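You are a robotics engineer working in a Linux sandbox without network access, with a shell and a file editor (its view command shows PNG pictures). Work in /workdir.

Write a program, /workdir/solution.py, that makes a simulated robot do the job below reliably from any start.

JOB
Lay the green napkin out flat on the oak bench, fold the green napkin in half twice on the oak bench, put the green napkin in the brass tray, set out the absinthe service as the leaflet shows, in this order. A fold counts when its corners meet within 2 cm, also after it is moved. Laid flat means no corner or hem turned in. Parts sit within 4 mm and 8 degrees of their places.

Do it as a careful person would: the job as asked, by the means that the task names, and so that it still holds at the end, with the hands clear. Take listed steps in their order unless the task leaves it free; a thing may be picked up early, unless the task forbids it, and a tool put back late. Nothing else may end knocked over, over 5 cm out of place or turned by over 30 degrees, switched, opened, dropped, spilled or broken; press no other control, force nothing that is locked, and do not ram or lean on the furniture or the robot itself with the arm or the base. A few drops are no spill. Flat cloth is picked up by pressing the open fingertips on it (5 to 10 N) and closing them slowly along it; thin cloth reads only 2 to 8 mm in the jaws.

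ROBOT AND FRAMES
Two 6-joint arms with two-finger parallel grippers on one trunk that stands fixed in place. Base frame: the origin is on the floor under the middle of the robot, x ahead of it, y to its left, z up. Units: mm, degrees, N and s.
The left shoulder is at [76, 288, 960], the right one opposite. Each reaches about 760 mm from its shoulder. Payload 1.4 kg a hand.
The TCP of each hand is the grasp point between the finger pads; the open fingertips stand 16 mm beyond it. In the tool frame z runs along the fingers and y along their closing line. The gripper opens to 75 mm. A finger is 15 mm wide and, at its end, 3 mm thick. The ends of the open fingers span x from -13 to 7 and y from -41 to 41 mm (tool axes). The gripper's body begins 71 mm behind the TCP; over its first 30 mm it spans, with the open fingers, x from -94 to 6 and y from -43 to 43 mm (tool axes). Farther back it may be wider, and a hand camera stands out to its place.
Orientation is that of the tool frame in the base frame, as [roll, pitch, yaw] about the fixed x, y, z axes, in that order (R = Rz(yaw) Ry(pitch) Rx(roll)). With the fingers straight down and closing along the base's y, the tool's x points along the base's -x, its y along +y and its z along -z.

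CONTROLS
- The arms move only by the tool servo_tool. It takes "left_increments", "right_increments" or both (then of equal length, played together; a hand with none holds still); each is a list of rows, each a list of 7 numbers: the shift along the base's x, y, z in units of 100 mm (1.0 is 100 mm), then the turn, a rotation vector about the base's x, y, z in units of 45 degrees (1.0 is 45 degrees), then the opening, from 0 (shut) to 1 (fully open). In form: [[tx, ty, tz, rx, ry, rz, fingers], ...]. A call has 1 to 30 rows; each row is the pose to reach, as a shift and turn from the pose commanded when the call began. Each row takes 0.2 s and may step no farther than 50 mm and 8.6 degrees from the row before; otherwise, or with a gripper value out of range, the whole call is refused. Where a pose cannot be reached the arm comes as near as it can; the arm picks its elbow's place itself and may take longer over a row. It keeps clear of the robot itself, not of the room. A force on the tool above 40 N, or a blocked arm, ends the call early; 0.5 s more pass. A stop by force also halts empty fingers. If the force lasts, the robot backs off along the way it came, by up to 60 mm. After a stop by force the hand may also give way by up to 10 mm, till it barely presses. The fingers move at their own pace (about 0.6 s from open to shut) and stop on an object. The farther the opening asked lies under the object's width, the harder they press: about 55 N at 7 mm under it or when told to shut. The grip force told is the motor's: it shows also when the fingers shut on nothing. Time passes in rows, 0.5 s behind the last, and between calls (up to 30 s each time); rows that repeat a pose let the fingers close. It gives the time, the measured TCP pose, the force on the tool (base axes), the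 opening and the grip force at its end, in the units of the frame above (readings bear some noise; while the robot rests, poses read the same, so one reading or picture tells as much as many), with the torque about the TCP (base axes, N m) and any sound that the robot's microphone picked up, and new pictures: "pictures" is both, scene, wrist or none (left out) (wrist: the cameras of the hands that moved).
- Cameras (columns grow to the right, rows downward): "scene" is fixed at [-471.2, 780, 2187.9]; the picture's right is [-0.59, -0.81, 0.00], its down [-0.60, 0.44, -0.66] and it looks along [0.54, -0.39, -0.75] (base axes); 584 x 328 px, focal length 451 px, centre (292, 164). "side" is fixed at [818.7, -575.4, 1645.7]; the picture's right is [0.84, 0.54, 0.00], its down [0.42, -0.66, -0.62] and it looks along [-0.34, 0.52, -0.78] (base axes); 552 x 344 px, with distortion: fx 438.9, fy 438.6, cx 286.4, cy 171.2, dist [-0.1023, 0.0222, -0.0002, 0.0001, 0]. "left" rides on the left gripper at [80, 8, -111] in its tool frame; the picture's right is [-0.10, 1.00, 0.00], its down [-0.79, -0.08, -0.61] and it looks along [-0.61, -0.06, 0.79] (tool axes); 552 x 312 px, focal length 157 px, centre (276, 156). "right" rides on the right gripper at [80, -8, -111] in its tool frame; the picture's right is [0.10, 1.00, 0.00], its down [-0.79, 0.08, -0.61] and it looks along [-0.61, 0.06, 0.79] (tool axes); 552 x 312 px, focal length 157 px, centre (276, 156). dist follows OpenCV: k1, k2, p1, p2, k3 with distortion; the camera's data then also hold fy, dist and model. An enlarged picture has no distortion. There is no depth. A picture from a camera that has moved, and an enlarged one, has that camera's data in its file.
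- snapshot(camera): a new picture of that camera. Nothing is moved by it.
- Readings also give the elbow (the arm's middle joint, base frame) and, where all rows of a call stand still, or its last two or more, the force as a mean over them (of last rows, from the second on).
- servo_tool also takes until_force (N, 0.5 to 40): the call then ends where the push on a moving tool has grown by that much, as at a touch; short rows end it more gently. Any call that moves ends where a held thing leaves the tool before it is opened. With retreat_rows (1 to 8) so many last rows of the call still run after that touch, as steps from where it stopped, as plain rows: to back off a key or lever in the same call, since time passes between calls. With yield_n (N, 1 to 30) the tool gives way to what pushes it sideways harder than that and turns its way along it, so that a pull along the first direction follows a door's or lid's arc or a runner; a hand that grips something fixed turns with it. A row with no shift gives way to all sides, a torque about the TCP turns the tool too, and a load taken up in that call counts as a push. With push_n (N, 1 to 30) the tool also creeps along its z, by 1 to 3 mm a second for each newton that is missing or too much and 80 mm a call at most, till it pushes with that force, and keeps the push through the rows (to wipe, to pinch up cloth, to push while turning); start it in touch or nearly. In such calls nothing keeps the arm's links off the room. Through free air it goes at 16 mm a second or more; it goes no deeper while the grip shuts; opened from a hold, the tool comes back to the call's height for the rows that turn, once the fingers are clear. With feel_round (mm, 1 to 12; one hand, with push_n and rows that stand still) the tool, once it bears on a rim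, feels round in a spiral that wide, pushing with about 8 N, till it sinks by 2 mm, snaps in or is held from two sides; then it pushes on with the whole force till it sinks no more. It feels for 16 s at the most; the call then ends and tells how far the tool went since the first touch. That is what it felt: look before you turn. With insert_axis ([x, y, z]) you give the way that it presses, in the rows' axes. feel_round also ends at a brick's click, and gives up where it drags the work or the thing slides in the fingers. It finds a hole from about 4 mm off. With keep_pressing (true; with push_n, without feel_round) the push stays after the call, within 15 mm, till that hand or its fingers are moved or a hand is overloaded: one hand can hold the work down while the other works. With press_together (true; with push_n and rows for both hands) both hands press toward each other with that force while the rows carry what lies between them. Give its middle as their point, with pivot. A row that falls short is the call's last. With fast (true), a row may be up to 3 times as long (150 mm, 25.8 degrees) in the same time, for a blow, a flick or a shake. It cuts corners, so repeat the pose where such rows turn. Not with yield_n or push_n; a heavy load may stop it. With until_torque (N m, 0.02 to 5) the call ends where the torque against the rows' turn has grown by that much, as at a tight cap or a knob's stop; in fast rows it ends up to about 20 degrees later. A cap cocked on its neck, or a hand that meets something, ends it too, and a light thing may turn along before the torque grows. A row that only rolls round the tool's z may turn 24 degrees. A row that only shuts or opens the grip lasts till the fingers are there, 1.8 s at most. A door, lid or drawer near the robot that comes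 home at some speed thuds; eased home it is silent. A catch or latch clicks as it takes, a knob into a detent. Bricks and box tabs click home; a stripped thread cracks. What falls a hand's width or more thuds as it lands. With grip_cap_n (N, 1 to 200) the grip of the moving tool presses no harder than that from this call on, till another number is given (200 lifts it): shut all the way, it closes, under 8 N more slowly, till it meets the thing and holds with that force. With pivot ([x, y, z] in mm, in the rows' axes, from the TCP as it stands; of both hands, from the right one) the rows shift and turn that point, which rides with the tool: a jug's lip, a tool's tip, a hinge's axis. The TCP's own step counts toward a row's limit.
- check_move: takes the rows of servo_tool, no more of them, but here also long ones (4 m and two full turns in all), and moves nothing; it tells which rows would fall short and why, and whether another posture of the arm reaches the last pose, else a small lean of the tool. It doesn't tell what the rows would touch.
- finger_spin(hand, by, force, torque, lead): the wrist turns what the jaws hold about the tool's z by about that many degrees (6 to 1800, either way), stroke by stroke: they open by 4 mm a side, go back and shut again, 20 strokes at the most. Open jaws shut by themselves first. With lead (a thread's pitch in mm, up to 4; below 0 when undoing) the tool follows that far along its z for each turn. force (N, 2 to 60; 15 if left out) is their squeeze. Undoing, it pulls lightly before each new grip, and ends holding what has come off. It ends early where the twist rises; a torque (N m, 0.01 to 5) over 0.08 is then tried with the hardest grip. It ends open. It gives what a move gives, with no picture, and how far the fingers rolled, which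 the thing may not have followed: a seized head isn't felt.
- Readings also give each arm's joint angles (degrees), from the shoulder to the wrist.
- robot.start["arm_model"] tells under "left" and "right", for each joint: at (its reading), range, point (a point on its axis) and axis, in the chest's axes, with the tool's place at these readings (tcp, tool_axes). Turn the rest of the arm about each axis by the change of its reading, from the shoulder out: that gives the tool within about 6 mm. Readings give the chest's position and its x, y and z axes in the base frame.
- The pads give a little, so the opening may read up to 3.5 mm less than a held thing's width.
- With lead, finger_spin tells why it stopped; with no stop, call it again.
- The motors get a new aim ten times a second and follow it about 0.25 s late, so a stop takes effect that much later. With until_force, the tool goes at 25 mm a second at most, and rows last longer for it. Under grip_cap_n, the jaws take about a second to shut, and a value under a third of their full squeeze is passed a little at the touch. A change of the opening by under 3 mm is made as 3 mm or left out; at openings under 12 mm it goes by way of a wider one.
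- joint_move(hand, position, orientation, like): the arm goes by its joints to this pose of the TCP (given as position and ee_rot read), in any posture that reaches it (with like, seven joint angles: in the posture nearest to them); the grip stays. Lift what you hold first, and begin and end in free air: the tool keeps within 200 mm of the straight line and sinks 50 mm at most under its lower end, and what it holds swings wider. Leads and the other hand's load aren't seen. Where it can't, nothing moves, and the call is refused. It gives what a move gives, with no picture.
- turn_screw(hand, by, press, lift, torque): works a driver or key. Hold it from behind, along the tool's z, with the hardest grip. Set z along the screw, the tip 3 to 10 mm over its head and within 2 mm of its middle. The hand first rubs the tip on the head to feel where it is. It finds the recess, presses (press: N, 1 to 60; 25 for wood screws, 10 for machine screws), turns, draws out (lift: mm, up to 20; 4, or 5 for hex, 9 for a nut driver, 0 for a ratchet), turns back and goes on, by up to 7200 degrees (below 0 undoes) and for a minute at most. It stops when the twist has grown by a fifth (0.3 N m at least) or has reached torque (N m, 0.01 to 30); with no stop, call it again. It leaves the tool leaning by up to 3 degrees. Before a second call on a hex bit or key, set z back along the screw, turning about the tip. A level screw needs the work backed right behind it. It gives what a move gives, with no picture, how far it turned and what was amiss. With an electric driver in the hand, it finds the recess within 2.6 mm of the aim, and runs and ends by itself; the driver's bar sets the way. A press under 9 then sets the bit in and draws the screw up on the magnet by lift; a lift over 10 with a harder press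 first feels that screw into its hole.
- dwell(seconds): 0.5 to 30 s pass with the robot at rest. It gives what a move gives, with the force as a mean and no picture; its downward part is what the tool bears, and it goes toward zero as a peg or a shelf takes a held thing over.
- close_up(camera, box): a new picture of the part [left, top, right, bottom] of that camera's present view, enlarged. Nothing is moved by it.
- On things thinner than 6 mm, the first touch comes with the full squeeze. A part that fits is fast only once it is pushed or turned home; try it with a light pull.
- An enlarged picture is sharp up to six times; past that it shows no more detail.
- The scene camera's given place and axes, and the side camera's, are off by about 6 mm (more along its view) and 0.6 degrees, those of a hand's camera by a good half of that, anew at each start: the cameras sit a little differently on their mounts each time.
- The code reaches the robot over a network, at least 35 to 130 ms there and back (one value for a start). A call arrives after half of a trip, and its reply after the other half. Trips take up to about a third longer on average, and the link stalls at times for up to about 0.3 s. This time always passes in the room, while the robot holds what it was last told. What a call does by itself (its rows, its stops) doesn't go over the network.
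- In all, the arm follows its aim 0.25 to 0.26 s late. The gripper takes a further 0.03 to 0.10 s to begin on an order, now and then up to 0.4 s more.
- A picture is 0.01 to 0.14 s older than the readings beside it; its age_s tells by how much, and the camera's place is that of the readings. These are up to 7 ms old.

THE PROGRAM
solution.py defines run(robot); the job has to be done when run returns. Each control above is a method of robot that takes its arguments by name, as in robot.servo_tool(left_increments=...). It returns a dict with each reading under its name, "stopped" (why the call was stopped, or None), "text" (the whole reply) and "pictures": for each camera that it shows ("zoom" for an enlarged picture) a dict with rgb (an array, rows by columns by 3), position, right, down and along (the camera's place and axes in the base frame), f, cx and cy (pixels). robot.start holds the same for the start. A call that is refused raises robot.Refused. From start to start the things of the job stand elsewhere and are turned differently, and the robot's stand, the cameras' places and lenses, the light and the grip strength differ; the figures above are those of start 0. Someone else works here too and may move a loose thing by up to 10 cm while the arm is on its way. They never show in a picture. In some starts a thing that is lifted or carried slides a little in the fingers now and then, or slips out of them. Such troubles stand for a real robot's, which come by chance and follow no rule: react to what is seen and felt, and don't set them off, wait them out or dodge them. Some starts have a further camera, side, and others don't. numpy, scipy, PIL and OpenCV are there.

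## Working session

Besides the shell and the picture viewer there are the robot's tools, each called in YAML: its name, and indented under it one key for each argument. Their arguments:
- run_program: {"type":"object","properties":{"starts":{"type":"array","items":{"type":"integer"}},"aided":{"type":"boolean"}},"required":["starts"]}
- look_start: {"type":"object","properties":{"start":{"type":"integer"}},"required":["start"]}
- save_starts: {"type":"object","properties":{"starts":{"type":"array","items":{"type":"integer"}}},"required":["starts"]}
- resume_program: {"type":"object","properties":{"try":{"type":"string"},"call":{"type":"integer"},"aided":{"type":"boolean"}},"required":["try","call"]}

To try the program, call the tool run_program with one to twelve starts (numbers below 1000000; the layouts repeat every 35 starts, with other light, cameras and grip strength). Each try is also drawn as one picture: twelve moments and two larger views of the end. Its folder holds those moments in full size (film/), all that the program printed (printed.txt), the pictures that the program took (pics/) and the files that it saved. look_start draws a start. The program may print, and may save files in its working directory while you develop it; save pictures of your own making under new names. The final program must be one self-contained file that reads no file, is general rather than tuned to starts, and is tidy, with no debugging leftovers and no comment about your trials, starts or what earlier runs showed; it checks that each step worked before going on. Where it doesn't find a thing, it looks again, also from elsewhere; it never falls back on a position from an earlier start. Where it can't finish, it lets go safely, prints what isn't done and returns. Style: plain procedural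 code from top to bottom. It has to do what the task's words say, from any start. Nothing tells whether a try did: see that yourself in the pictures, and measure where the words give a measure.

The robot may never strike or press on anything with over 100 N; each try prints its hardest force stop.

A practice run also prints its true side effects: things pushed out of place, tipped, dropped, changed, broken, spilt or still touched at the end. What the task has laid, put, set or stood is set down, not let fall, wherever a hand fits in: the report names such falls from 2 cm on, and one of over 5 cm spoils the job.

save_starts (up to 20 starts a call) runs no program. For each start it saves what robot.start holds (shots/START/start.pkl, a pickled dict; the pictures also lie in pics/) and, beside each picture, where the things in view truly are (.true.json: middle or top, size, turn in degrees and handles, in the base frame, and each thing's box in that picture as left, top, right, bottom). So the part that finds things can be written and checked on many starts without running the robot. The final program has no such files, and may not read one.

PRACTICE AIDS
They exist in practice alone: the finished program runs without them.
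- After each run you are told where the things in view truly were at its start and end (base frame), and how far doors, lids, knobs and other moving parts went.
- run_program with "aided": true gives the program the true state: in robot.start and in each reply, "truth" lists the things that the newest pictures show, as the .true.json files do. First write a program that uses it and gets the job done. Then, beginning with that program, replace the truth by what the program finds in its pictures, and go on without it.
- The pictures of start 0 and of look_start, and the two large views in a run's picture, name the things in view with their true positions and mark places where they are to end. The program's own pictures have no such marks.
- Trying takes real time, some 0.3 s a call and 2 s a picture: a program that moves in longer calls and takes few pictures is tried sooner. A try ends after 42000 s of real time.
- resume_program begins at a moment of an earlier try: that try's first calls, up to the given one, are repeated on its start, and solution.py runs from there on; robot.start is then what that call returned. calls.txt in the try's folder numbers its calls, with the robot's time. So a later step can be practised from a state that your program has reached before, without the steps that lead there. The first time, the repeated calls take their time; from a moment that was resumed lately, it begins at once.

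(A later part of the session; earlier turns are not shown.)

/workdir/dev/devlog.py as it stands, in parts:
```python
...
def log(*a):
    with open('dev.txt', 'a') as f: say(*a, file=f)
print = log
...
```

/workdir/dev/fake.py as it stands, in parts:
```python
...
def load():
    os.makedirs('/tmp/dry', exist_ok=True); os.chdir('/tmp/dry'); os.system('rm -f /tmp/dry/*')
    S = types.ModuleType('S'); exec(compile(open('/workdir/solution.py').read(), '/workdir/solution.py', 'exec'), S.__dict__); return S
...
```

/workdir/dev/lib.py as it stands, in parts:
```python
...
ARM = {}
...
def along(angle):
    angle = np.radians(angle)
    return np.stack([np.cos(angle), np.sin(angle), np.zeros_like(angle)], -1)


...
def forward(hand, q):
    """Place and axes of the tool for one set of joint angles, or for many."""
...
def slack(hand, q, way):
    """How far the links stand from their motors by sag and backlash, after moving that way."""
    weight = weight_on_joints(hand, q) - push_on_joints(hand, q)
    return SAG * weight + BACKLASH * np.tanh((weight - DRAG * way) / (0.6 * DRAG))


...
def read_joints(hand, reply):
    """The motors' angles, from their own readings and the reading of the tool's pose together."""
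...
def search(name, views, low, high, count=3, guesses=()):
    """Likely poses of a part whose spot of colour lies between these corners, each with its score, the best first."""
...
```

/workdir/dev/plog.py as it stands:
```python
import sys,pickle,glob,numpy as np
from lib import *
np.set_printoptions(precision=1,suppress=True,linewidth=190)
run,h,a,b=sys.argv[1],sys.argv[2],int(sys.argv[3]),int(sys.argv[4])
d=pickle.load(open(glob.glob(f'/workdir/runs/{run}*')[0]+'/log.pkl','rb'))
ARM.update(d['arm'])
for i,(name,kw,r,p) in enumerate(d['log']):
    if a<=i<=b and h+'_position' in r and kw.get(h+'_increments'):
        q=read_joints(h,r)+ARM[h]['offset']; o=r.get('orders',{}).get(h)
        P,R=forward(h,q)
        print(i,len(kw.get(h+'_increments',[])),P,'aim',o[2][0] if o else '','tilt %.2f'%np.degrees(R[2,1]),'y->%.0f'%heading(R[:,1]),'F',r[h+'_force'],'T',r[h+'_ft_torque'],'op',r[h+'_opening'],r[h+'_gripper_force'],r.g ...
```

```bash
cd /workdir/dev; cat > t_pin.py <<'E'
import sys,pickle,glob,re,numpy as np
from lib import *
for d in sorted(sum([glob.glob(f'/workdir/runs/{r}*') for r in sys.argv[1:]],[])):
    try: D=pickle.load(open(d+'/log.pkl','rb')); L=D['log']
    except Exception as e: continue
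    ARM.update(D['arm']); T=open(d+'/dev.txt').read()
    m=re.search(r'mark dragged call (\d+).*?\ntaut (\d+) #(\d+)',T,re.S)
    if not m: continue
    cs=[eval(x) for x in re.findall(r'corners (\[.*\])',m[0])]
    if not cs or not cs[-1]: continue
    tip,inw,f=cs[-1][0]; a,b=int(m[1]),int(m[3]); h='right'
    ks=[i for i in range(a,b) if L[i][2].get('right_opening',0)>45 and L[i][1].get('right_increments')]
    r=L[ks[-1]][2]; q=read_joints(h,r); ARM[h]['push']=-3*Z; P,R=forward(h,q+ARM[h]['offset']+slack(h,q,np.zeros(6)))
    mid=P+R@[-2,0,16]; u=along(inw); v=along(inw+90); t=np.r_[tip,0]
    tips=sorted([((mid+s*25*R[:,1]-t)@u,(mid+s*25*R[:,1]-t)@v) for s in (-1,1)])
    other=[(int((np.r_[c[0],0]-t)@u),int((np.r_[c[0],0]-t)@v)) for c in cs[-1][1:2]]
    print(d[-12:],np.round(tips).astype(int).tolist(),other,'z',round(P[2],1),'F',r['right_force'],'ops',[L[i][2]['right_opening'] for i in range(ks[-1],b) if 'right_opening' in L[i][2]][:9], m[2])
E
python t_pin.py 087 088 100
```

```text
087_start245 [[25, -1], [75, -1]] [(97, -80)] z 753.7 F [0.7, 0.9, 5.8] ops [50.3, 13.6, 13.4, 13.4, 2.1, 2.0, 1.8, 1.8, 1.8] 345
087_start246 [[23, -6], [73, -6]] [(50, 51)] z 754.5 F [-0.9, -0.9, 4.4] ops [49.8, 13.2, 16.2, 13.0, 1.9, 1.9, 1.7, 1.7, 1.7] 368
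087_start250 [[27, 0], [77, 0]] [(58, 65)] z 753.2 F [-2.1, -3.5, 5.8] ops [49.5, 13.4, 16.2, 13.2, 2.0, 1.8, 1.6, 1.6, 1.6] 350
087_start251 [[25, -9], [75, -9]] [(48, 50)] z 756.2 F [-2.7, -2.4, 5.5] ops [49.6, 14.3, 14.3, 13.9, 1.6, 1.6, 1.2, 1.2, 1.2] 392
087_start253 [[24, -8], [74, -7]] [(51, 52)] z 755.1 F [-1.5, -1.8, 4.6] ops [50.2, 13.5, 13.2, 13.2, 2.0, 1.7, 1.7, 1.7, 1.7] 374
087_start257 [[26, 1], [76, 1]] [(52, 55)] z 753.7 F [1.1, -1.0, 6.7] ops [50.2, 13.8, 13.5, 13.5, 2.0, 2.0, 1.8, 1.8, 1.8] 371
087_start261 [[23, -13], [73, -12]] [(47, 49)] z 754.0 F [-0.7, -0.2, 3.2] ops [50.3, 15.8, 15.8, 15.8, 1.8, 1.6, 1.3, 1.3, 1.3] 322
087_start263 [[24, -7], [74, -8]] [(46, 49)] z 753.8 F [-2.4, -1.4, 11.2] ops [50.2, 14.4, 14.1, 14.1, 1.9, 1.7, 1.5, 1.5, 1.5] 350
087_start265 [[25, -8], [75, -8]] [(46, 47)] z 753.7 F [-2.7, -3.5, 5.1] ops [49.9, 15.4, 14.9, 14.9, 1.7, 1.7, 1.7, 1.7, 1.7] 353
087_start275 [[27, -2], [77, -2]] [(47, 51)] z 755.2 F [0.9, -1.0, 4.9] ops [50.5, 13.9, 13.9, 13.9, 1.9, 1.9, 1.6, 1.6, 1.6] 280
088_start280 [[38, -10], [52, -57]] [(78, -126)] z 919.2 F [-1.9, -3.0, -0.3] ops [74.9, 43.0, 43.0, 43.0, 43.0, 15.4, 15.4, 15.4, 0.0] 367
088_start281 [[-25, 28], [15, -2]] [] z 918.4 F [-1.2, -1.4, -0.4] ops [75.0, 42.6, 42.6, 42.6, 42.6, 14.6, 14.6, 14.6, 2.1] 326
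088_start282 [[51, 79], [64, 31]] [(50, 49)] z 917.7 F [-1.5, -1.2, -0.1] ops [74.9, 43.3, 43.3, 43.3, 43.3, 14.8, 14.8, 14.8, 0.0] 354
088_start285 [[35, 50], [53, 96]] [(343, -543)] z 923.2 F [-2.0, -2.7, -1.6] ops [75.0, 43.6, 43.6, 43.6, 43.4, 14.0, 14.0, 14.0, 2.0] 374
088_start286 [[-73, 56], [-46, 96]] [(48, 51)] z 877.6 F [-0.3, 0.6, 0.6] ops [74.9, 43.2, 43.2, 43.2, 43.2, 14.4, 14.4, 14.4, 0.0] 379
088_start287 [[54, 115], [68, 69]] [(45, 48)] z 909.2 F [2.4, 1.4, 1.2] ops [74.9, 43.4, 43.4, 43.4, 43.4, 15.7, 15.7, 15.7, 0.0] 354
088_start292 [[33, 0], [66, -37]] [(51, 58)] z 919.6 F [-2.5, -1.3, -1.0] ops [75.0, 43.4, 43.4, 43.4, 43.4, 15.5, 15.5, 15.3, 0.0] 355
088_start293 [[49, 49], [71, 4]] [(48, 49)] z 920.5 F [-3.3, -1.6, -0.8] ops [74.9, 42.9, 42.9, 42.9, 42.9, 15.5, 15.5, 15.5, 0.0] 351
088_start303 [[44, 94], [53, 45]] [(48, 49)] z 917.9 F [-2.2, -2.5, -0.9] ops [74.9, 42.9, 42.9, 42.9, 42.6, 15.2, 15.2, 15.2, 0.0] 320
088_start305 [[39, 104], [50, 57]] [(50, 54)] z 916.0 F [-2.7, -2.5, -0.6] ops [75.0, 43.5, 43.5, 43.5, 43.5, 13.8, 13.8, 13.8, 1.9] 325
088_start308 [[44, 74], [64, 29]] [(46, 48)] z 919.3 F [-1.9, -1.9, -0.4] ops [74.9, 43.6, 43.6, 43.6, 43.6, 15.2, 14.9, 14.9, 0.0] 376
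100_start350 [[27, -9], [77, -8]] [(50, 54)] z 755.4 F [-0.8, -1.4, 6.8] ops [49.9, 15.1, 15.1, 15.1, 1.7, 1.7, 1.7, 1.7, 1.7] 376
100_start351 [[27, -7], [77, -6]] [(59, 58)] z 754.7 F [-1.6, -1.2, 10.2] ops [50.0, 14.2, 14.2, 14.1, 1.9, 1.7, 1.5, 1.5, 1.5] 352
100_start352 [[24, -7], [74, -7]] [(49, 53)] z 754.0 F [-3.2, -1.9, 4.4] ops [50.1, 14.6, 14.6, 14.6, 1.9, 1.7, 1.6, 1.6, 1.6] 354
100_start353 [[24, -4], [74, -4]] [(57, 60)] z 753.9 F [-1.1, -0.4, 6.3] ops [49.8, 12.8, 15.8, 15.8, 1.8, 1.6, 1.6, 1.6, 1.6] 370
100_start354 [[24, -6], [74, -6]] [(48, 51)] z 752.5 F [1.0, 0.8, 13.2] ops [49.6, 13.6, 13.2, 13.2, 2.8, 2.4, 2.4, 2.4, 2.4] 349
100_start355 [[24, -7], [74, -7]] [(49, 54)] z 754.3 F [-2.5, -2.7, 4.6] ops [50.4, 14.4, 14.4, 14.0, 1.8, 1.6, 1.6, 1.6, 1.6] 371
100_start356 [[28, -8], [78, -9]] [(56, 60)] z 755.4 F [-2.0, -3.2, 6.5] ops [49.5, 15.0, 14.7, 14.7, 2.0, 1.7, 1.6, 1.6, 1.6] 374
100_start357 [[28, -9], [78, -9]] [(44, 50)] z 756.3 F [-1.2, -1.9, 5.1] ops [49.6, 15.1, 15.3, 15.3, 1.9, 1.8, 1.6, 1.6, 1.6] 372
100_start358 [[24, -6], [74, -6]] [(49, 54)] z 754.0 F [-3.1, -3.0, 7.6] ops [50.3, 13.3, 13.3, 13.3, 3.1, 2.7, 2.4, 2.4, 2.4] 350
100_start359 [[28, -7], [78, -7]] [(60, 62)] z 757.0 F [-1.2, -1.7, 5.4] ops [49.7, 14.0, 14.0, 14.0, 1.8, 1.8, 1.4, 1.4, 1.4] 370
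100_start360 [[27, -5], [77, -5]] [(56, 60)] z 754.1 F [-0.3, -1.3, 8.4] ops [49.5, 14.9, 15.1, 15.1, 1.8, 1.8, 1.8, 1.8, 1.8] 351
100_start365 [[23, 0], [73, 0]] [(55, 60)] z 753.0 F [-2.7, -0.9, 7.3] ops [50.2, 13.8, 13.8, 13.4, 13.4, 2.0, 2.0, 1.9, 1.9] 354
```

```bash
cd /workdir/dev; cat > t_op2.py <<'E'
import sys,pickle,glob,re,numpy as np
al=[]
for d in sorted(sum([glob.glob(f'/workdir/runs/{r}*') for r in sys.argv[1:]],[])):
    try: L=pickle.load(open(d+'/log.pkl','rb'))['log']
    except Exception as e: continue
    out=[]
    for i,(n,kw,r,_) in enumerate(L[:-3]):
        if kw.get('grip_cap_n')==6:
            for h in ('left','right'):
                if kw.get(h+'_increments'):
                    o=[L[i+k][2].get(h+'_opening') for k in range(3)]; al.append(o)
                    if o[1]>2.05 or o[0]>2.2 or o[2]<0.5: out.append(f"#{i}{h[0]}{o}")
    if out: print(d[-12:],*out)
al=np.array(al,float)
for k in range(3): print(k,dict(zip(*[x.tolist() for x in np.unique(np.minimum(al[:,k],4),return_counts=True)])))
E
python t_op2.py 087 088 100;  awk '/mark parked/{f=1} /mark free/{f=0} f' ../runs/100_start360/dev.txt | cut -c1-330 | head -24
```

```text
087_start245 #455l[0.0, 0.0, 0.0] #466l[3.4, 3.1, 2.6] #490r[2.7, 2.4, 1.9] #539l[3.7, 2.9, 2.4] #592l[3.7, 3.4, 3.0]
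087_start246 #114l[0.0, 0.0, 0.0] #235l[2.1, 2.1, 2.1] #235r[2.1, 2.1, 1.9] #286l[3.1, 2.5, 2.1]
087_start250 #115l[0.0, 0.0, 0.0] #238r[2.3, 2.1, 1.8] #289l[3.5, 2.8, 2.2]
087_start251 #208l[2.2, 2.2, 1.9] #208r[2.2, 2.2, 1.9] #279r[2.2, 2.2, 1.9] #400r[12.1, 8.1, 8.1] #431l[2.2, 2.2, 1.9] #480l[2.8, 2.5, 2.2] #575r[2.8, 2.8, 2.8]
087_start253 #338r[2.3, 2.0, 1.7] #389l[2.6, 2.6, 2.6]
087_start257 #125l[0.0, 0.0, 0.0] #462l[0.0, 0.0, 0.0]
087_start261 #75l[3.7, 3.2, 2.9] #265l[3.2, 2.8, 2.1]
087_start263 #115l[0.0, 0.0, 0.0] #233l[2.3, 2.1, 1.7] #233r[2.3, 2.1, 1.7] #284l[4.0, 2.9, 2.1]
087_start265 #128l[0.0, 0.0, 0.0] #267l[2.9, 2.4, 2.2]
087_start275 #76l[3.1, 2.9, 2.5] #124l[0.0, 0.0, 0.0] #135l[11.1, 1.9, 1.8] #251r[2.2, 2.1, 1.8] #303l[4.6, 2.9, 2.1]
088_start280 #95r[0.0, 0.0, 0.0] #136l[0.0, 0.0, 0.0] #237l[2.1, 2.1, 2.1] #237r[2.4, 2.1, 2.1] #285l[4.5, 3.1, 2.4]
088_start281 #84r[0.0, 0.0, 0.0] #95r[0.0, 0.0, 0.0]
088_start282 #85r[0.0, 0.0, 0.0] #252l[0.4, 0.4, 0.4] #263l[11.4, 2.3, 2.3]
088_start285 #152l[0.0, 0.0, 0.0]
088_start286 #86r[0.0, 0.0, 0.0] #246r[2.2, 2.2, 1.9] #296l[2.6, 2.2, 1.6]
088_start287 #98r[0.0, 0.0, 0.0] #109r[2.1, 2.1, 1.8] #278r[2.1, 2.1, 1.8] #403l[2.1, 2.1, 2.1] #403r[2.4, 2.1, 1.8] #453l[3.8, 3.1, 2.1]
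088_start289 #73r[0.4, 0.4, 0.4] #84r[0.0, 0.0, 0.0] #136l[3.0, 2.6, 2.2]
088_start292 #94r[0.0, 0.0, 0.0] #303l[0.0, 0.0, 0.0] #314l[2.4, 2.0, 1.9] #429l[2.4, 2.0, 1.9] #429r[2.4, 2.0, 1.9] #478l[2.7, 2.7, 2.7]
088_start293 #84r[0.0, 0.0, 0.0] #124l[0.0, 0.0, 0.0] #260l[2.3, 2.0, 1.7] #260r[2.3, 2.0, 1.7] #311l[3.6, 3.0, 2.3]
088_start303 #103r[0.0, 0.0, 0.0] #257l[2.3, 2.3, 1.9] #257r[2.3, 2.3, 1.9] #305l[5.7, 2.7, 2.3]
088_start305 #240r[2.3, 2.1, 1.8] #290l[4.2, 2.9, 2.1]
088_start308 #77r[0.0, 0.0, 0.0] #118l[0.0, 0.0, 0.0] #129l[2.3, 2.0, 2.0] #220l[2.3, 2.0, 1.7] #220r[2.3, 2.0, 1.7] #270l[2.6, 2.6, 2.6]
100_start350 #144l[0.0, 0.0, 0.0] #155l[2.3, 2.0, 2.0] #282l[2.3, 2.0, 1.7] #282r[2.3, 2.0, 1.7] #352l[0.0, 0.0, 0.0] #376l[2.3, 2.3, 2.3]
100_start351 #137l[0.0, 0.0, 0.0] #148l[2.3, 1.9, 1.7] #393l[2.3, 2.1, 1.7] #393r[2.3, 2.1, 1.7] #463l[3.6, 2.7, 2.1]
100_start352 #287l[2.3, 2.1, 1.8] #358l[3.0, 2.1, 1.8]
100_start353 #162l[0.0, 0.0, 0.0] #326l[2.2, 2.1, 1.8] #326r[2.2, 2.1, 1.9] #391l[0.0, 0.0, 0.0]
100_start354 #134r[0.0, 0.0, 0.0] #145r[2.8, 2.4, 2.4] #174l[0.0, 0.0, 0.0] #270l[0.0, 0.0, 0.0]
100_start355 #133l[0.0, 0.0, 0.0] #493r[0.0, 0.0, 0.0]
100_start356 #140l[0.0, 0.0, 0.0] #368l[3.2, 2.1, 1.7]
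100_start357 #180l[0.0, 0.0, 0.0] #304r[2.2, 2.1, 1.8] #366l[3.8, 2.9, 2.2]
100_start358 #157r[0.0, 0.0, 0.0] #168r[3.1, 2.7, 2.4] #305l[2.4, 2.0, 1.7] #305r[2.4, 2.0, 2.0] #375r[0.0, 0.0, 0.0] #421l[2.4, 2.0, 2.0]
100_start359 #121r[0.0, 0.0, 0.0] #132r[0.0, 0.0, 0.0] #181l[0.0, 0.0, 0.0] #192l[2.2, 2.2, 1.8] #303l[2.2, 2.2, 1.8] #303r[2.2, 2.2, 1.8] #365l[3.2, 2.9, 2.2]
100_start360 #143r[0.0, 0.0, 0.0] #296l[2.5, 2.3, 2.2]
100_start365 #369r[0.0, 0.0, 0.0] #410l[0.0, 0.0, 0.0] #549l[2.4, 2.0, 1.9] #549r[2.4, 2.0, 1.9] #611l[3.1, 2.6, 2.0]
0 {0.0: 44, 0.4: 2, 0.6: 1, 0.7: 1, 1.5: 1, 1.6: 1, 1.7: 4, 1.8: 10, 1.9: 24, 2.0: 37, 2.1: 12, 2.2: 38, 2.3: 20, 2.4: 10, 2.5: 1, 2.6: 3, 2.7: 2, 2.8: 3, 2.9: 1, 3.0: 2, 3.1: 4, 3.2: 3, 3.4: 1, 3.5: 1, 3.6: 2, 3.7: 3, 3.8: 2, 4.0: 8}
1 {0.0: 44, 0.4: 2, 0.6: 1, 0.7: 1, 1.5: 1, 1.6: 7, 1.7: 17, 1.8: 21, 1.9: 32, 2.0: 50, 2.1: 21, 2.2: 9, 2.3: 5, 2.4: 3, 2.5: 2, 2.6: 4, 2.7: 4, 2.8: 3, 2.9: 7, 3.0: 1, 3.1: 3, 3.2: 1, 3.4: 1, 4.0: 1}
2 {0.0: 44, 0.4: 2, 0.6: 1, 0.7: 1, 1.2: 1, 1.3: 3, 1.4: 2, 1.5: 11, 1.6: 26, 1.7: 36, 1.8: 41, 1.9: 31, 2.0: 7, 2.1: 11, 2.2: 7, 2.3: 4, 2.4: 4, 2.5: 1, 2.6: 3, 2.7: 1, 2.8: 1, 2.9: 1, 3.0: 1, 4.0: 1}
== mark parked call 102 t=222.1 real 335
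   lacks [283. 298.] [0, 1, 1, 1] [208. 122. 105. 220.]
   flat? 0.164 [[435.0, 38.0], [553.0, 19.0], [604.0, 244.0], [477.0, 239.0]] [ 1.  2. 51.  2.] [206. 119. 230. 127.] [120, 119, 121, 122]
== pass 60 heap 1 0
   bite 0.0 False
   bite 2.0 True
dragged #123 [[426, 122, 736], [519, 20, 736], [547, 306, 736], [512, 309, 752]] 0.25 887.0
== mark dragged call 123 t=279.9 real 436
   corners [([448.0, 38.0], 47, 8.9), ([527.0, 20.0], 120, 16.3), ([553.0, 306.0], 161, 23.0)]
   corners [([528.0, 22.0], 121, 2.1), ([447.0, 39.0], 46, 8.1), ([552.0, 307.0], 157, 12.1), ([399.0, 374.0], 42, 20.5)]
   take 15 right lean 30 body->-149 cam->-149 q=[40. 64. 61. 25. 95.  8.]
taut 351 #164 [[337, 22, 811], [357, -65, 1011], [428, 201, 926], [424, 335, 946]] 0.22 1084.0
triangle #169 [[306, 21, 736], [547, -77, 736], [465, 201, 736], [527, 243, 736]] 0.56 792.0
== mark triangle call 169 t=394.3 real 799
   travel 2 9 7
   corners [([318.0, 20.0], 19, 2.3), ([586.0, -145.0], 77, 18.4), ([659.0, -98.0], 166, 18.8), ([651.0, 287.0], -133, 19.9)]
   take 23 left lean 0 body->-180 cam->109 q=[ 44.  52.  84.  45.  90. -27.]
   travel 2 8 7
!! call 178 None ['left hand out of reach, approached as far as the arm can: row 4 (row 4: the arm would meet the other arm; short by 15.0 mm and 7.0 degrees)']
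!! call 179 None ['left hand out of reach, approached as far as the arm can: row 1 (row 1: the arm would meet the other arm; short by 24.0 mm and 6.0 degrees)']
!! call 181 None ['left hand out of reach, approached as far as the arm can: row 1 (row 1: the arm would meet the other arm; short by 14.0 mm and 4.0 degrees)']
taut 238 #196 [[391, 182, 922], [382, -1, 1065], [412, 151, 850], [408, 293, 932]] 0.18 1132.0
   carry cost 21.4
swept #199 [[387, 181, 736], [290, -27, 739], [526, 138, 738], [443, 293, 736]] 0.41 777.0
```

```bash
cd /workdir/dev; python plog.py 100_start350 left 137 158 | cut -c1-150; echo; python plog.py 100_start359 right 114 135 | cut -c1-150; echo;  python plog.py 100_start352 left 137 148 | cut -c1-150
```

```text
137 21 [320.2  50.7 837. ] aim [319.1  53.9 835. ] tilt 0.22 y->20 F [2.1, -1.5, 0.1] T [0.02, -0.01, 0.05] op 50.5 0.0 
138 8 [319.7  51.9 768.3] aim [319.1  53.9 766. ] tilt 0.51 y->20 F [0.6, 0.9, 0.6] T [-0.01, 0.05, 0.04] op 50.5 0.1 
139 8 [320.3  53.  756.9] aim [319.1  53.9 754. ] tilt -0.03 y->20 F [-0.7, -1.0, 0.6] T [0.06, 0.0, -0.01] op 50.5 0.1 
140 6 [320.5  53.8 754.4] aim [319.1  53.9 751. ] tilt 0.03 y->20 F [-0.7, 1.0, 2.7] T [-0.01, 0.09, 0.0] op 50.5 0.3 
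141 11 [323.2  53.8 754.5] aim [319.1  53.9 751. ] tilt 0.65 y->20 F [-1.8, 1.5, 3.7] T [-0.03, 0.06, 0.03] op 16.2 0.1 
142 6 [319.6  52.2 756.9] aim [319.1  53.9 753. ] tilt 0.11 y->20 F [0.3, -0.8, -1.0] T [-0.03, -0.03, -0.05] op 12.5 0.0 
143 6 [319.4  51.2 757.4] aim [319.1  53.9 755. ] tilt 0.05 y->20 F [0.5, 0.4, 0.0] T [0.0, 0.02, 0.01] op 12.5 0.0 
144 4 [319.2  51.  757.4] aim [319.1  53.9 755. ] tilt -0.05 y->20 F [0.3, -0.9, 0.5] T [0.0, 0.0, -0.02] op 0.0 42.3 
145 4 [319.2  51.  757.4] aim [319.1  53.9 755. ] tilt -0.05 y->20 F [0.3, -0.8, 0.6] T [0.01, -0.01, 0.0] op 0.0 42.9 
146 4 [319.2  51.  757.4] aim [319.1  53.9 755. ] tilt -0.05 y->20 F [-0.5, -0.9, 0.0] T [0.02, -0.04, 0.02] op 0.0 42.0 
147 6 [319.8  52.  764.8] aim [319.1  53.9 763. ] tilt 0.04 y->19 F [0.3, 0.6, -0.7] T [0.0, -0.01, 0.02] op 0.0 42.0 
148 4 [319.4  52.3 765.2] aim [319.1  53.9 763. ] tilt -0.00 y->19 F [-0.1, 0.0, -0.7] T [0.02, -0.01, 0.0] op 49.6 0.0 
149 6 [319.5  52.1 767.5] aim [319.1  53.9 766. ] tilt 0.07 y->20 F [-0.4, -0.1, -2.5] T [-0.04, 0.02, -0.08] op 49.6 0.1 
150 8 [319.   52.7 757.8] aim [319.1  53.9 754. ] tilt 0.28 y->20 F [0.8, 0.5, 0.8] T [0.02, 0.01, -0.02] op 49.6 0.0 
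151 6 [320.2  53.9 753.6] aim [319.1  53.9 751. ] tilt -0.22 y->20 F [-1.3, 1.3, 7.2] T [-0.06, 0.09, 0.03] op 49.6 0.0 
152 10 [318.5  51.4 753.9] aim [319.1  53.9 751. ] tilt 0.08 y->20 F [-0.6, 1.4, 7.2] T [-0.03, 0.04, -0.02] op 13.3 0.4 
153 6 [322.9  53.3 756.2] aim [319.1  53.9 753. ] tilt 0.25 y->20 F [0.5, -0.1, 0.1] T [0.01, 0.02, 0.01] op 13.3 0.1 
154 6 [320.9  51.8 757.9] aim [319.1  53.9 755. ] tilt 0.33 y->20 F [-0.4, -0.6, -0.7] T [-0.04, 0.0, -0.04] op 13.3 0.2 
155 4 [321.3  51.6 759.2] aim [319.1  53.9 755. ] tilt 0.39 y->20 F [0.0, 0.4, -0.2] T [-0.02, -0.01, -0.02] op 2.3 6.4 
156 4 [321.9  51.4 760.1] aim [319.1  53.9 755. ] tilt 0.44 y->20 F [-0.6, 0.5, -1.3] T [-0.02, -0.02, -0.01] op 2.0 23.1 
157 4 [321.8  51.5 760.1] aim [319.1  53.9 755. ] tilt 0.43 y->20 F [-0.6, 0.3, -1.1] T [-0.06, 0.01, -0.01] op 2.0 54.6 
158 6 [319.1  52.6 764.5] aim [319.1  53.9 763. ] tilt -0.02 y->20 F [2.1, -0.5, -0.7] T [-0.02, -0.01, -0.06] op 2.0 54.9 

114 24 [488.  113.4 839.3] aim [488.1 111.7 835. ] tilt 0.47 y->117 F [0.1, 0.0, 0.9] T [-0.07, 0.06, 0.03] op 49.7 0.1 
115 7 [488.8 114.1 772.2] aim [488.1 111.7 765.9] tilt -0.00 y->117 F [0.1, -0.5, 0.2] T [-0.01, 0.04, 0.0] op 49.7 0.1 
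116 8 [490.8 116.3 763.2] aim [488.1 111.7 753.9] tilt 0.26 y->117 F [-0.3, -1.1, 2.7] T [0.04, 0.09, 0.07] op 49.7 0.0 
117 6 [489.7 116.7 761.8] aim [488.1 111.7 750.9] tilt 0.51 y->117 F [-0.2, -1.8, 6.5] T [0.09, 0.06, 0.02] op 49.7 0.1 
118 10 [490.2 121.3 761.7] aim [488.1 111.7 750.9] tilt 1.11 y->117 F [0.3, 0.0, 5.4] T [0.07, 0.03, -0.01] op 15.1 0.2 
119 6 [493.9 118.8 762.7] aim [488.1 111.7 752.9] tilt 0.75 y->117 F [-1.9, -1.5, 1.1] T [0.05, -0.02, -0.02] op 15.1 0.5 
120 6 [494.1 118.5 764.1] aim [488.1 111.7 754.9] tilt 0.81 y->117 F [2.0, 2.3, 0.5] T [0.03, 0.01, 0.02] op 15.1 0.0 
121 4 [494.3 118.  764.1] aim [488.1 111.7 754.9] tilt 0.64 y->117 F [1.9, 1.9, 1.0] T [0.05, -0.02, 0.01] op 0.0 6.5 
122 4 [494.3 118.  764.1] aim [488.1 111.7 754.9] tilt 0.64 y->117 F [1.8, 2.5, -0.4] T [0.06, 0.0, 0.04] op 0.0 6.3 
123 4 [494.3 118.  764.1] aim [488.1 111.7 754.9] tilt 0.64 y->117 F [1.3, 2.4, 0.1] T [0.06, 0.01, 0.0] op 0.0 6.4 
124 6 [491.7 113.6 764.6] aim [488.1 111.7 762.9] tilt 0.07 y->117 F [1.7, 2.4, -0.6] T [0.01, -0.02, 0.04] op 0.0 6.6 
125 4 [491.7 112.1 765.1] aim [488.1 111.7 762.9] tilt -0.29 y->116 F [1.8, 2.3, -0.2] T [0.03, -0.02, -0.01] op 50.0 0.0 
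126 6 [491.7 114.2 768.7] aim [488.1 111.7 765.9] tilt 0.29 y->117 F [-0.4, 1.0, -1.0] T [-0.03, -0.04, -0.02] op 50.0 0.1 
127 8 [492.7 114.7 762.6] aim [488.1 111.7 753.9] tilt 0.91 y->117 F [0.1, 0.6, 0.8] T [0.0, 0.03, 0.02] op 50.0 0.0 
128 6 [490.8 117.3 761.1] aim [488.1 111.7 750.9] tilt 0.70 y->117 F [-1.9, -2.3, 8.4] T [0.2, 0.06, 0.04] op 49.7 0.0 
129 10 [489.5 121.6 760.8] aim [488.1 111.7 750.9] tilt 1.34 y->117 F [-0.2, 1.0, 9.5] T [0.13, 0.01, 0.04] op 14.0 0.3 
130 6 [495.2 118.5 763. ] aim [488.1 111.7 752.9] tilt 0.90 y->117 F [-2.5, -2.6, 1.3] T [0.07, 0.04, 0.02] op 14.0 0.4 
131 6 [495.2 116.9 764.3] aim [488.1 111.7 754.9] tilt 0.74 y->117 F [2.2, 2.6, -0.7] T [0.07, -0.02, 0.03] op 14.0 0.1 
132 4 [494.5 115.5 764.1] aim [488.1 111.7 754.9] tilt 0.45 y->116 F [1.2, 2.8, 0.6] T [0.07, -0.04, 0.02] op 0.0 29.5 
133 4 [494.5 115.5 764.1] aim [488.1 111.7 754.9] tilt 0.45 y->116 F [2.0, 2.3, -0.9] T [0.07, 0.0, 0.01] op 0.0 29.5 
134 4 [494.5 115.5 764.1] aim [488.1 111.7 754.9] tilt 0.45 y->116 F [1.7, 3.2, 1.6] T [0.02, 0.0, 0.04] op 0.0 29.6 
135 6 [492.2 114.5 770.1] aim [488.1 111.7 762.9] tilt 0.48 y->117 F [-0.4, -0.4, -0.5] T [0.02, -0.05, -0.02] op 0.0 29.3 

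137 6 [327.5  63.6 758. ] aim [324.   66.2 755. ] tilt 0.24 y->18 F [-0.4, 0.6, -0.8] T [0.03, -0.04, -0.01] op 14.7 0.1 
138 4 [327.7  63.  758.3] aim [324.   66.2 755. ] tilt 0.28 y->18 F [0.3, -0.2, 0.0] T [0.0, -0.01, -0.02] op 2.0 7.0 
139 4 [327.8  63.3 758.3] aim [324.   66.2 755. ] tilt 0.27 y->18 F [0.4, -0.3, 0.0] T [0.01, -0.02, -0.03] op 1.8 19.8 
140 4 [327.9  62.9 758.6] aim [324.   66.2 755. ] tilt 0.32 y->18 F [0.3, -0.1, -0.1] T [0.01, -0.04, -0.03] op 1.6 52.0 
141 6 [326.   65.5 764.2] aim [324.   66.2 763. ] tilt 0.06 y->18 F [1.9, -2.1, -1.4] T [-0.01, -0.04, 0.02] op 1.6 51.8 
142 6 [329.   63.1 785.8] aim [324.   66.2 783. ] tilt 0.40 y->18 F [-0.6, -0.3, -0.9] T [0.02, -0.04, 0.02] op 1.6 51.5 
143 24 [ 397.1  242.6 1132.1] aim [ 400.   243.4 1130. ] tilt 21.21 y->-30 F [1.1, -0.6, -0.8] T [0.0, 0.04, 0.02] op 1.6 52.3 
144 7 [ 399.1  251.6 1132.5] aim [ 400.   250.9 1130. ] tilt 21.04 y->-32 F [1.3, -0.5, 1.4] T [0.04, 0.1, 0.06] op 1.6 51.2 
145 7 [ 399.5  263.1 1131.1] aim [ 400.   263.4 1130. ] tilt 20.36 y->-32 F [1.2, -1.5, 1.7] T [-0.04, 0.05, 0.06] op 1.6 52.2 
146 7 [ 400.   267.2 1132. ] aim [ 400.   275.9 1130. ] tilt 20.65 y->-33 F [1.0, -3.5, 0.3] T [-0.01, 0.02, -0.01] op 1.6 52.1 
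148 30 [447.  258.1 953.1] aim [320.  263.3 765. ] tilt 0.07 y->-30 F [2.0, -0.2, 0.5] T [-0.02, -0.06, -0.04] op 1.6 51.7 
```

```bash
cd /workdir/runs; ls 100_start359/pics | sed -n 1,200p | grep png | tr '\n' ' ' | cut -c1-1500; grep -n "dragged" 100_start359/dev.txt; sed -n 80,200p ../dev/devlog.py | cut -c1-260
```

```text
000_left.png 000_right.png 000_scene.png 000_side.png 003_left.png 004_right.png 006_left.png 007_right.png 010_left.png 011_right.png 013_left.png 014_right.png 017_left.png 018_right.png 020_left.png 021_right.png 024_left.png 025_right.png 027_left.png 028_right.png 031_left.png 032_right.png 034_left.png 035_right.png 038_left.png 039_right.png 041_left.png 042_right.png 046_right.png 049_right.png 051_right.png 054_right.png 056_right.png 059_right.png 062_zoom.png 064_zoom.png 067_zoom.png 069_zoom.png 072_zoom.png 074_zoom.png 079_zoom.png 089_zoom.png 091_zoom.png 106_zoom.png 108_zoom.png 111_zoom.png 114_zoom.png 118_zoom.png 120_zoom.png 130_zoom.png 132_zoom.png 134_zoom.png 137_zoom.png 166_zoom.png 168_zoom.png 170_zoom.png 192_side.png 197_zoom.png 199_zoom.png 202_zoom.png 204_zoom.png 234_zoom.png 238_zoom.png 246_zoom.png 250_zoom.png 252_zoom.png 254_zoom.png 256_zoom.png 259_zoom.png 262_zoom.png 265_zoom.png 268_zoom.png 278_zoom.png 281_zoom.png 283_zoom.png 285_zoom.png 288_zoom.png 291_zoom.png 293_zoom.png 295_zoom.png 297_zoom.png 308_zoom.png 311_zoom.png 313_zoom.png 315_zoom.png 318_zoom.png 321_zoom.png 323_zoom.png 325_zoom.png 327_zoom.png 329_side.png 330_left.png 331_right.png 336_left.png 337_right.png 339_left.png 340_right.png 341_side.png 348_side.png 351_zoom.png 
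18:dragged #107 [[430, 169, 736], [514, 58, 736], [511, 317, 737], [493, 373, 739]] 0.24 882.0
19:== mark dragged call 107 t=237.6 real 375
    """dev only: pops the next variant from a queue file"""
    import fcntl
    with open('/workdir/dev/queue.txt', 'r+') as f:
        fcntl.flock(f, fcntl.LOCK_EX); lines = f.read().strip().split('\n'); f.seek(0); f.truncate(); f.write('\n'.join(lines[1:]))
    print('VARIANT', lines[0], time.strftime('%H:%M:%S')); return eval('dict(' + lines[0] + ')')
def spread(t): return f"{cdist(t, t).max():.0f}/{cdist(t[:, :2], t[:, :2]).max():.0f}"
def truth_posts():
    T = JOB['robot'].truth; posts = []
    for name, t in T.items():
        if 'foot_top_z' not in t or name in ('absinthe board',): continue
        c, (a, b), top = np.array(t['centre']), t['size'][:2], t['foot_top_z'][1]
        if t.get('tilt', 0) > 45 and name != 'carafe stopper': posts.append((c[0], c[1], max(t['size']) / 2 + 8, top))
        elif max(a, b) < 70: posts.append((c[0], c[1], max(a, b) / 2 + 5, top))
        elif name == 'walnut serving plank': posts += [(*(c + k * along(t['yaw']))[:2], 45, 790) for k in (-75, -25, 25, 75)]
        elif name != 'brass tray': posts += [(*(c + i * a / 2 * along(t['yaw']) + j * b / 2 * along(t['yaw'] + 90))[:2], 15, top) for i in np.linspace(-1, 1, 7) for j in np.linspace(-1, 1, 7) if max(abs(i), abs(j)) == 1]
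    return posts
def hems(tag):
    t = nap(tag); log('   hems', length(t - fingertips('left')).round(), spread(t)); return t
FIXED = {'side': ([818.7, -575.4, 1645.7], [[0.84, 0.54, 0], [0.42, -0.66, -0.62], [-0.34, 0.52, -0.78]], 432, (286, 171)), 'scene': ([-471.2, 780, 2187.9], [[-0.59, -0.81, 0], [-0.60, 0.44, -0.66], [0.54, -0.39, -0.75]], 451, (292, 164))}
def spy(tag, centre=(400, 125, 760), half=250):
    """dev only: enlarged picture of a fixed camera, saved as s####.png"""
    cam = 'side' if JOB.get('side') else 'scene'; c = JOB.get('fixed', {}).get(cam)
    p, R, f, m = (c['position'], [c['right'], c['down'], c['along']], c['f'], (c['cx'], c['cy'])) if c else FIXED[cam]
    l = np.array(R) @ (np.array(centre, float) - p); u = np.array(m) + f * l[:2] / l[2]; h = f * half / l[2] * np.array([1, .62])
    im = JOB['robot'].close_up(camera=cam, box=[*(np.clip(u, h + 1, [551, 327] - h) - h).tolist(), *(np.clip(u, h + 1, [551, 327] - h) + h).tolist()])['pictures']['zoom']['rgb']
    im = np.clip(255 * (im / 255.) ** 0.6, 0, 255).astype(np.uint8); cv2.putText(im, f"{JOB['robot'].n} {tag}", (3, 22), 0, .8, (255, 255, 0), 2); cv2.imwrite(f"s{JOB['robot'].n:04d}.png", im[..., ::-1])
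    t = JOB['robot'].truth.get('green napkin')
    if t: log(tag, f"#{JOB['robot'].n}", np.array(t['own_corners']).astype(int).tolist(), t['lies_open'], t['top_z']); return np.array(t['own_corners'])
_restore = restore
def restore(robot, run, n):
    _restore(robot, run, n)
    if 'fixed' not in JOB: JOB['fixed'] = pickle.load(open(f'/workdir/runs/{run}/log.pkl', 'rb'))['log'][0][3]
_view_of2 = view_of
def view_of(hand, picture):
    v = _view_of2(hand, picture)
    if JOB.get('keep'): cv2.imwrite(f'v{len(VIEWS) - 1:04d}.png', v['rgb'][..., ::-1])
    return v
def layers():
    JOB['keep'] = True; k = len(VIEWS); c = np.array([485, JOB['lane'] - 165, BENCH])
    inspect('left', square_round(c, 55), 1, 15, 260)
    for v in VIEWS[k:]: v['part'] = 'layers'; v['corners'] = JOB['robot'].truth['green napkin']['own_corners']
    JOB['keep'] = False
NAMES = {'board': 'absinthe board', 'plank': 'walnut serving plank', 'glass': 'reservoir glass', 'carafe': 'small carafe', 'miniature': 'absinthe miniature', 'bowl': 'dripper bowl', 'cube': 'absinthe sugar cube', 'stopper': 'carafe stopper', 'stirrer': 'stirre
def off(n, p):
    t = JOB['robot'].truth.get(NAMES.get(n))
    if not t: return f"@{p[0].round().astype(int)} t{tilt_of(p):.0f}"
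    return f"{(p[0] + p[1][:, 2] * (22.5 if n == 'plank' else extent(n)[1] / 2) - t['centre']).round(1)} t{tilt_of(p):.0f}/{t['tilt']}"
SK = [0]
def sketch(views, poses):
    for v in views:
        im = (255 * (v['rgb'] / 255.) ** .7).astype(np.uint8)
        for (n, pose), col in zip(poses.items(), ((0, 0, 255), (255, 0, 255))):
            p = pose[0] + contour(PARTS[n], (v['place'] - pose[0]) @ pose[1])[0] @ pose[1].T
            for q in project(v, p[seen(v, p)]): cv2.circle(im, tuple(np.clip(q * 16, -9999, 99999).round().astype(int)), 12, col, -1, cv2.LINE_AA, 4)
        cv2.putText(im, f"{SK[0]} #{v.get('n')}", (3, 18), 0, .6, (255, 255, 0), 2); cv2.imwrite(f"k{SK[0]:03d}.jpg", im[..., ::-1]); SK[0] += 1
        for w in VIEWS:
            if w['n'] == v.get('n'): w['poses'] = poses; w['other'] = v['other']; w['truth'] = {k: JOB['robot'].truth.get(m) for k, m in NAMES.items()}
def true_miss(name):
    T = JOB['robot'].truth
    if NAMES[name] not in T: return ''
    t = T[NAMES[name]]; b = SEATS[name][0]; u = T[NAMES['plank' if b == 'socket' else b]]
    seat = at_height(u['centre'], u['foot_top_z'][0]) + turn(u['yaw'] * Z) @ (np.array(SEATS[name][1]) + np.array([98, 0, 16]) * (b == 'socket'))
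    return f"{(at_height(t['centre'], t['foot_top_z'][0]) - seat).round().astype(int)}t{t['tilt']}" + (f"y{wrap(t['yaw'] - T[NAMES['plank']]['yaw'], 90):.0f}" if name == 'cube' else '')
def peek(name, tag, snap=True):
    if snap and JOB['robot'].truth: spy_(f'{name} {tag}', seat_of(name)[0] + 25 * Z, 90)
    log('   TRUE', name, tag, true_miss(name))
def spy_(tag, c, half):
    t = JOB['robot'].truth; global log; keep, log = log, lambda *a: None; spy(tag, c, half); log = keep
def mine(p):
    p = np.array(p, float); return p + np.radians(1.5) * np.cross(Z, p - [150, -70, 0])
def corners_(c):
    print('   sides', length(c - np.roll(c, 1, 0)).round(), 'diag', length(c[:2] - c[2:]).round(), 'h', c[:, 2] - 736)
```

```bash
cd /workdir/runs; python -c "
import cv2,numpy as np
ims=[cv2.imread(f'100_start359/pics/{k}_zoom.png') for k in (130,132,134,137,106,108,111,114)]
print([i.shape for i in ims])
ims=[cv2.resize((255*(i/255.)**.7).astype(np.uint8),(450,330),interpolation=cv2.INTER_AREA) for i in ims]
cv2.imwrite('/workdir/view/z.png',np.vstack([np.hstack(ims[:4]),np.hstack(ims[4:])]))"
```

```text
[(347, 552, 3), (312, 552, 3), (312, 552, 3), (312, 552, 3), (312, 552, 3), (312, 552, 3), (312, 552, 3), (312, 552, 3)]
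```

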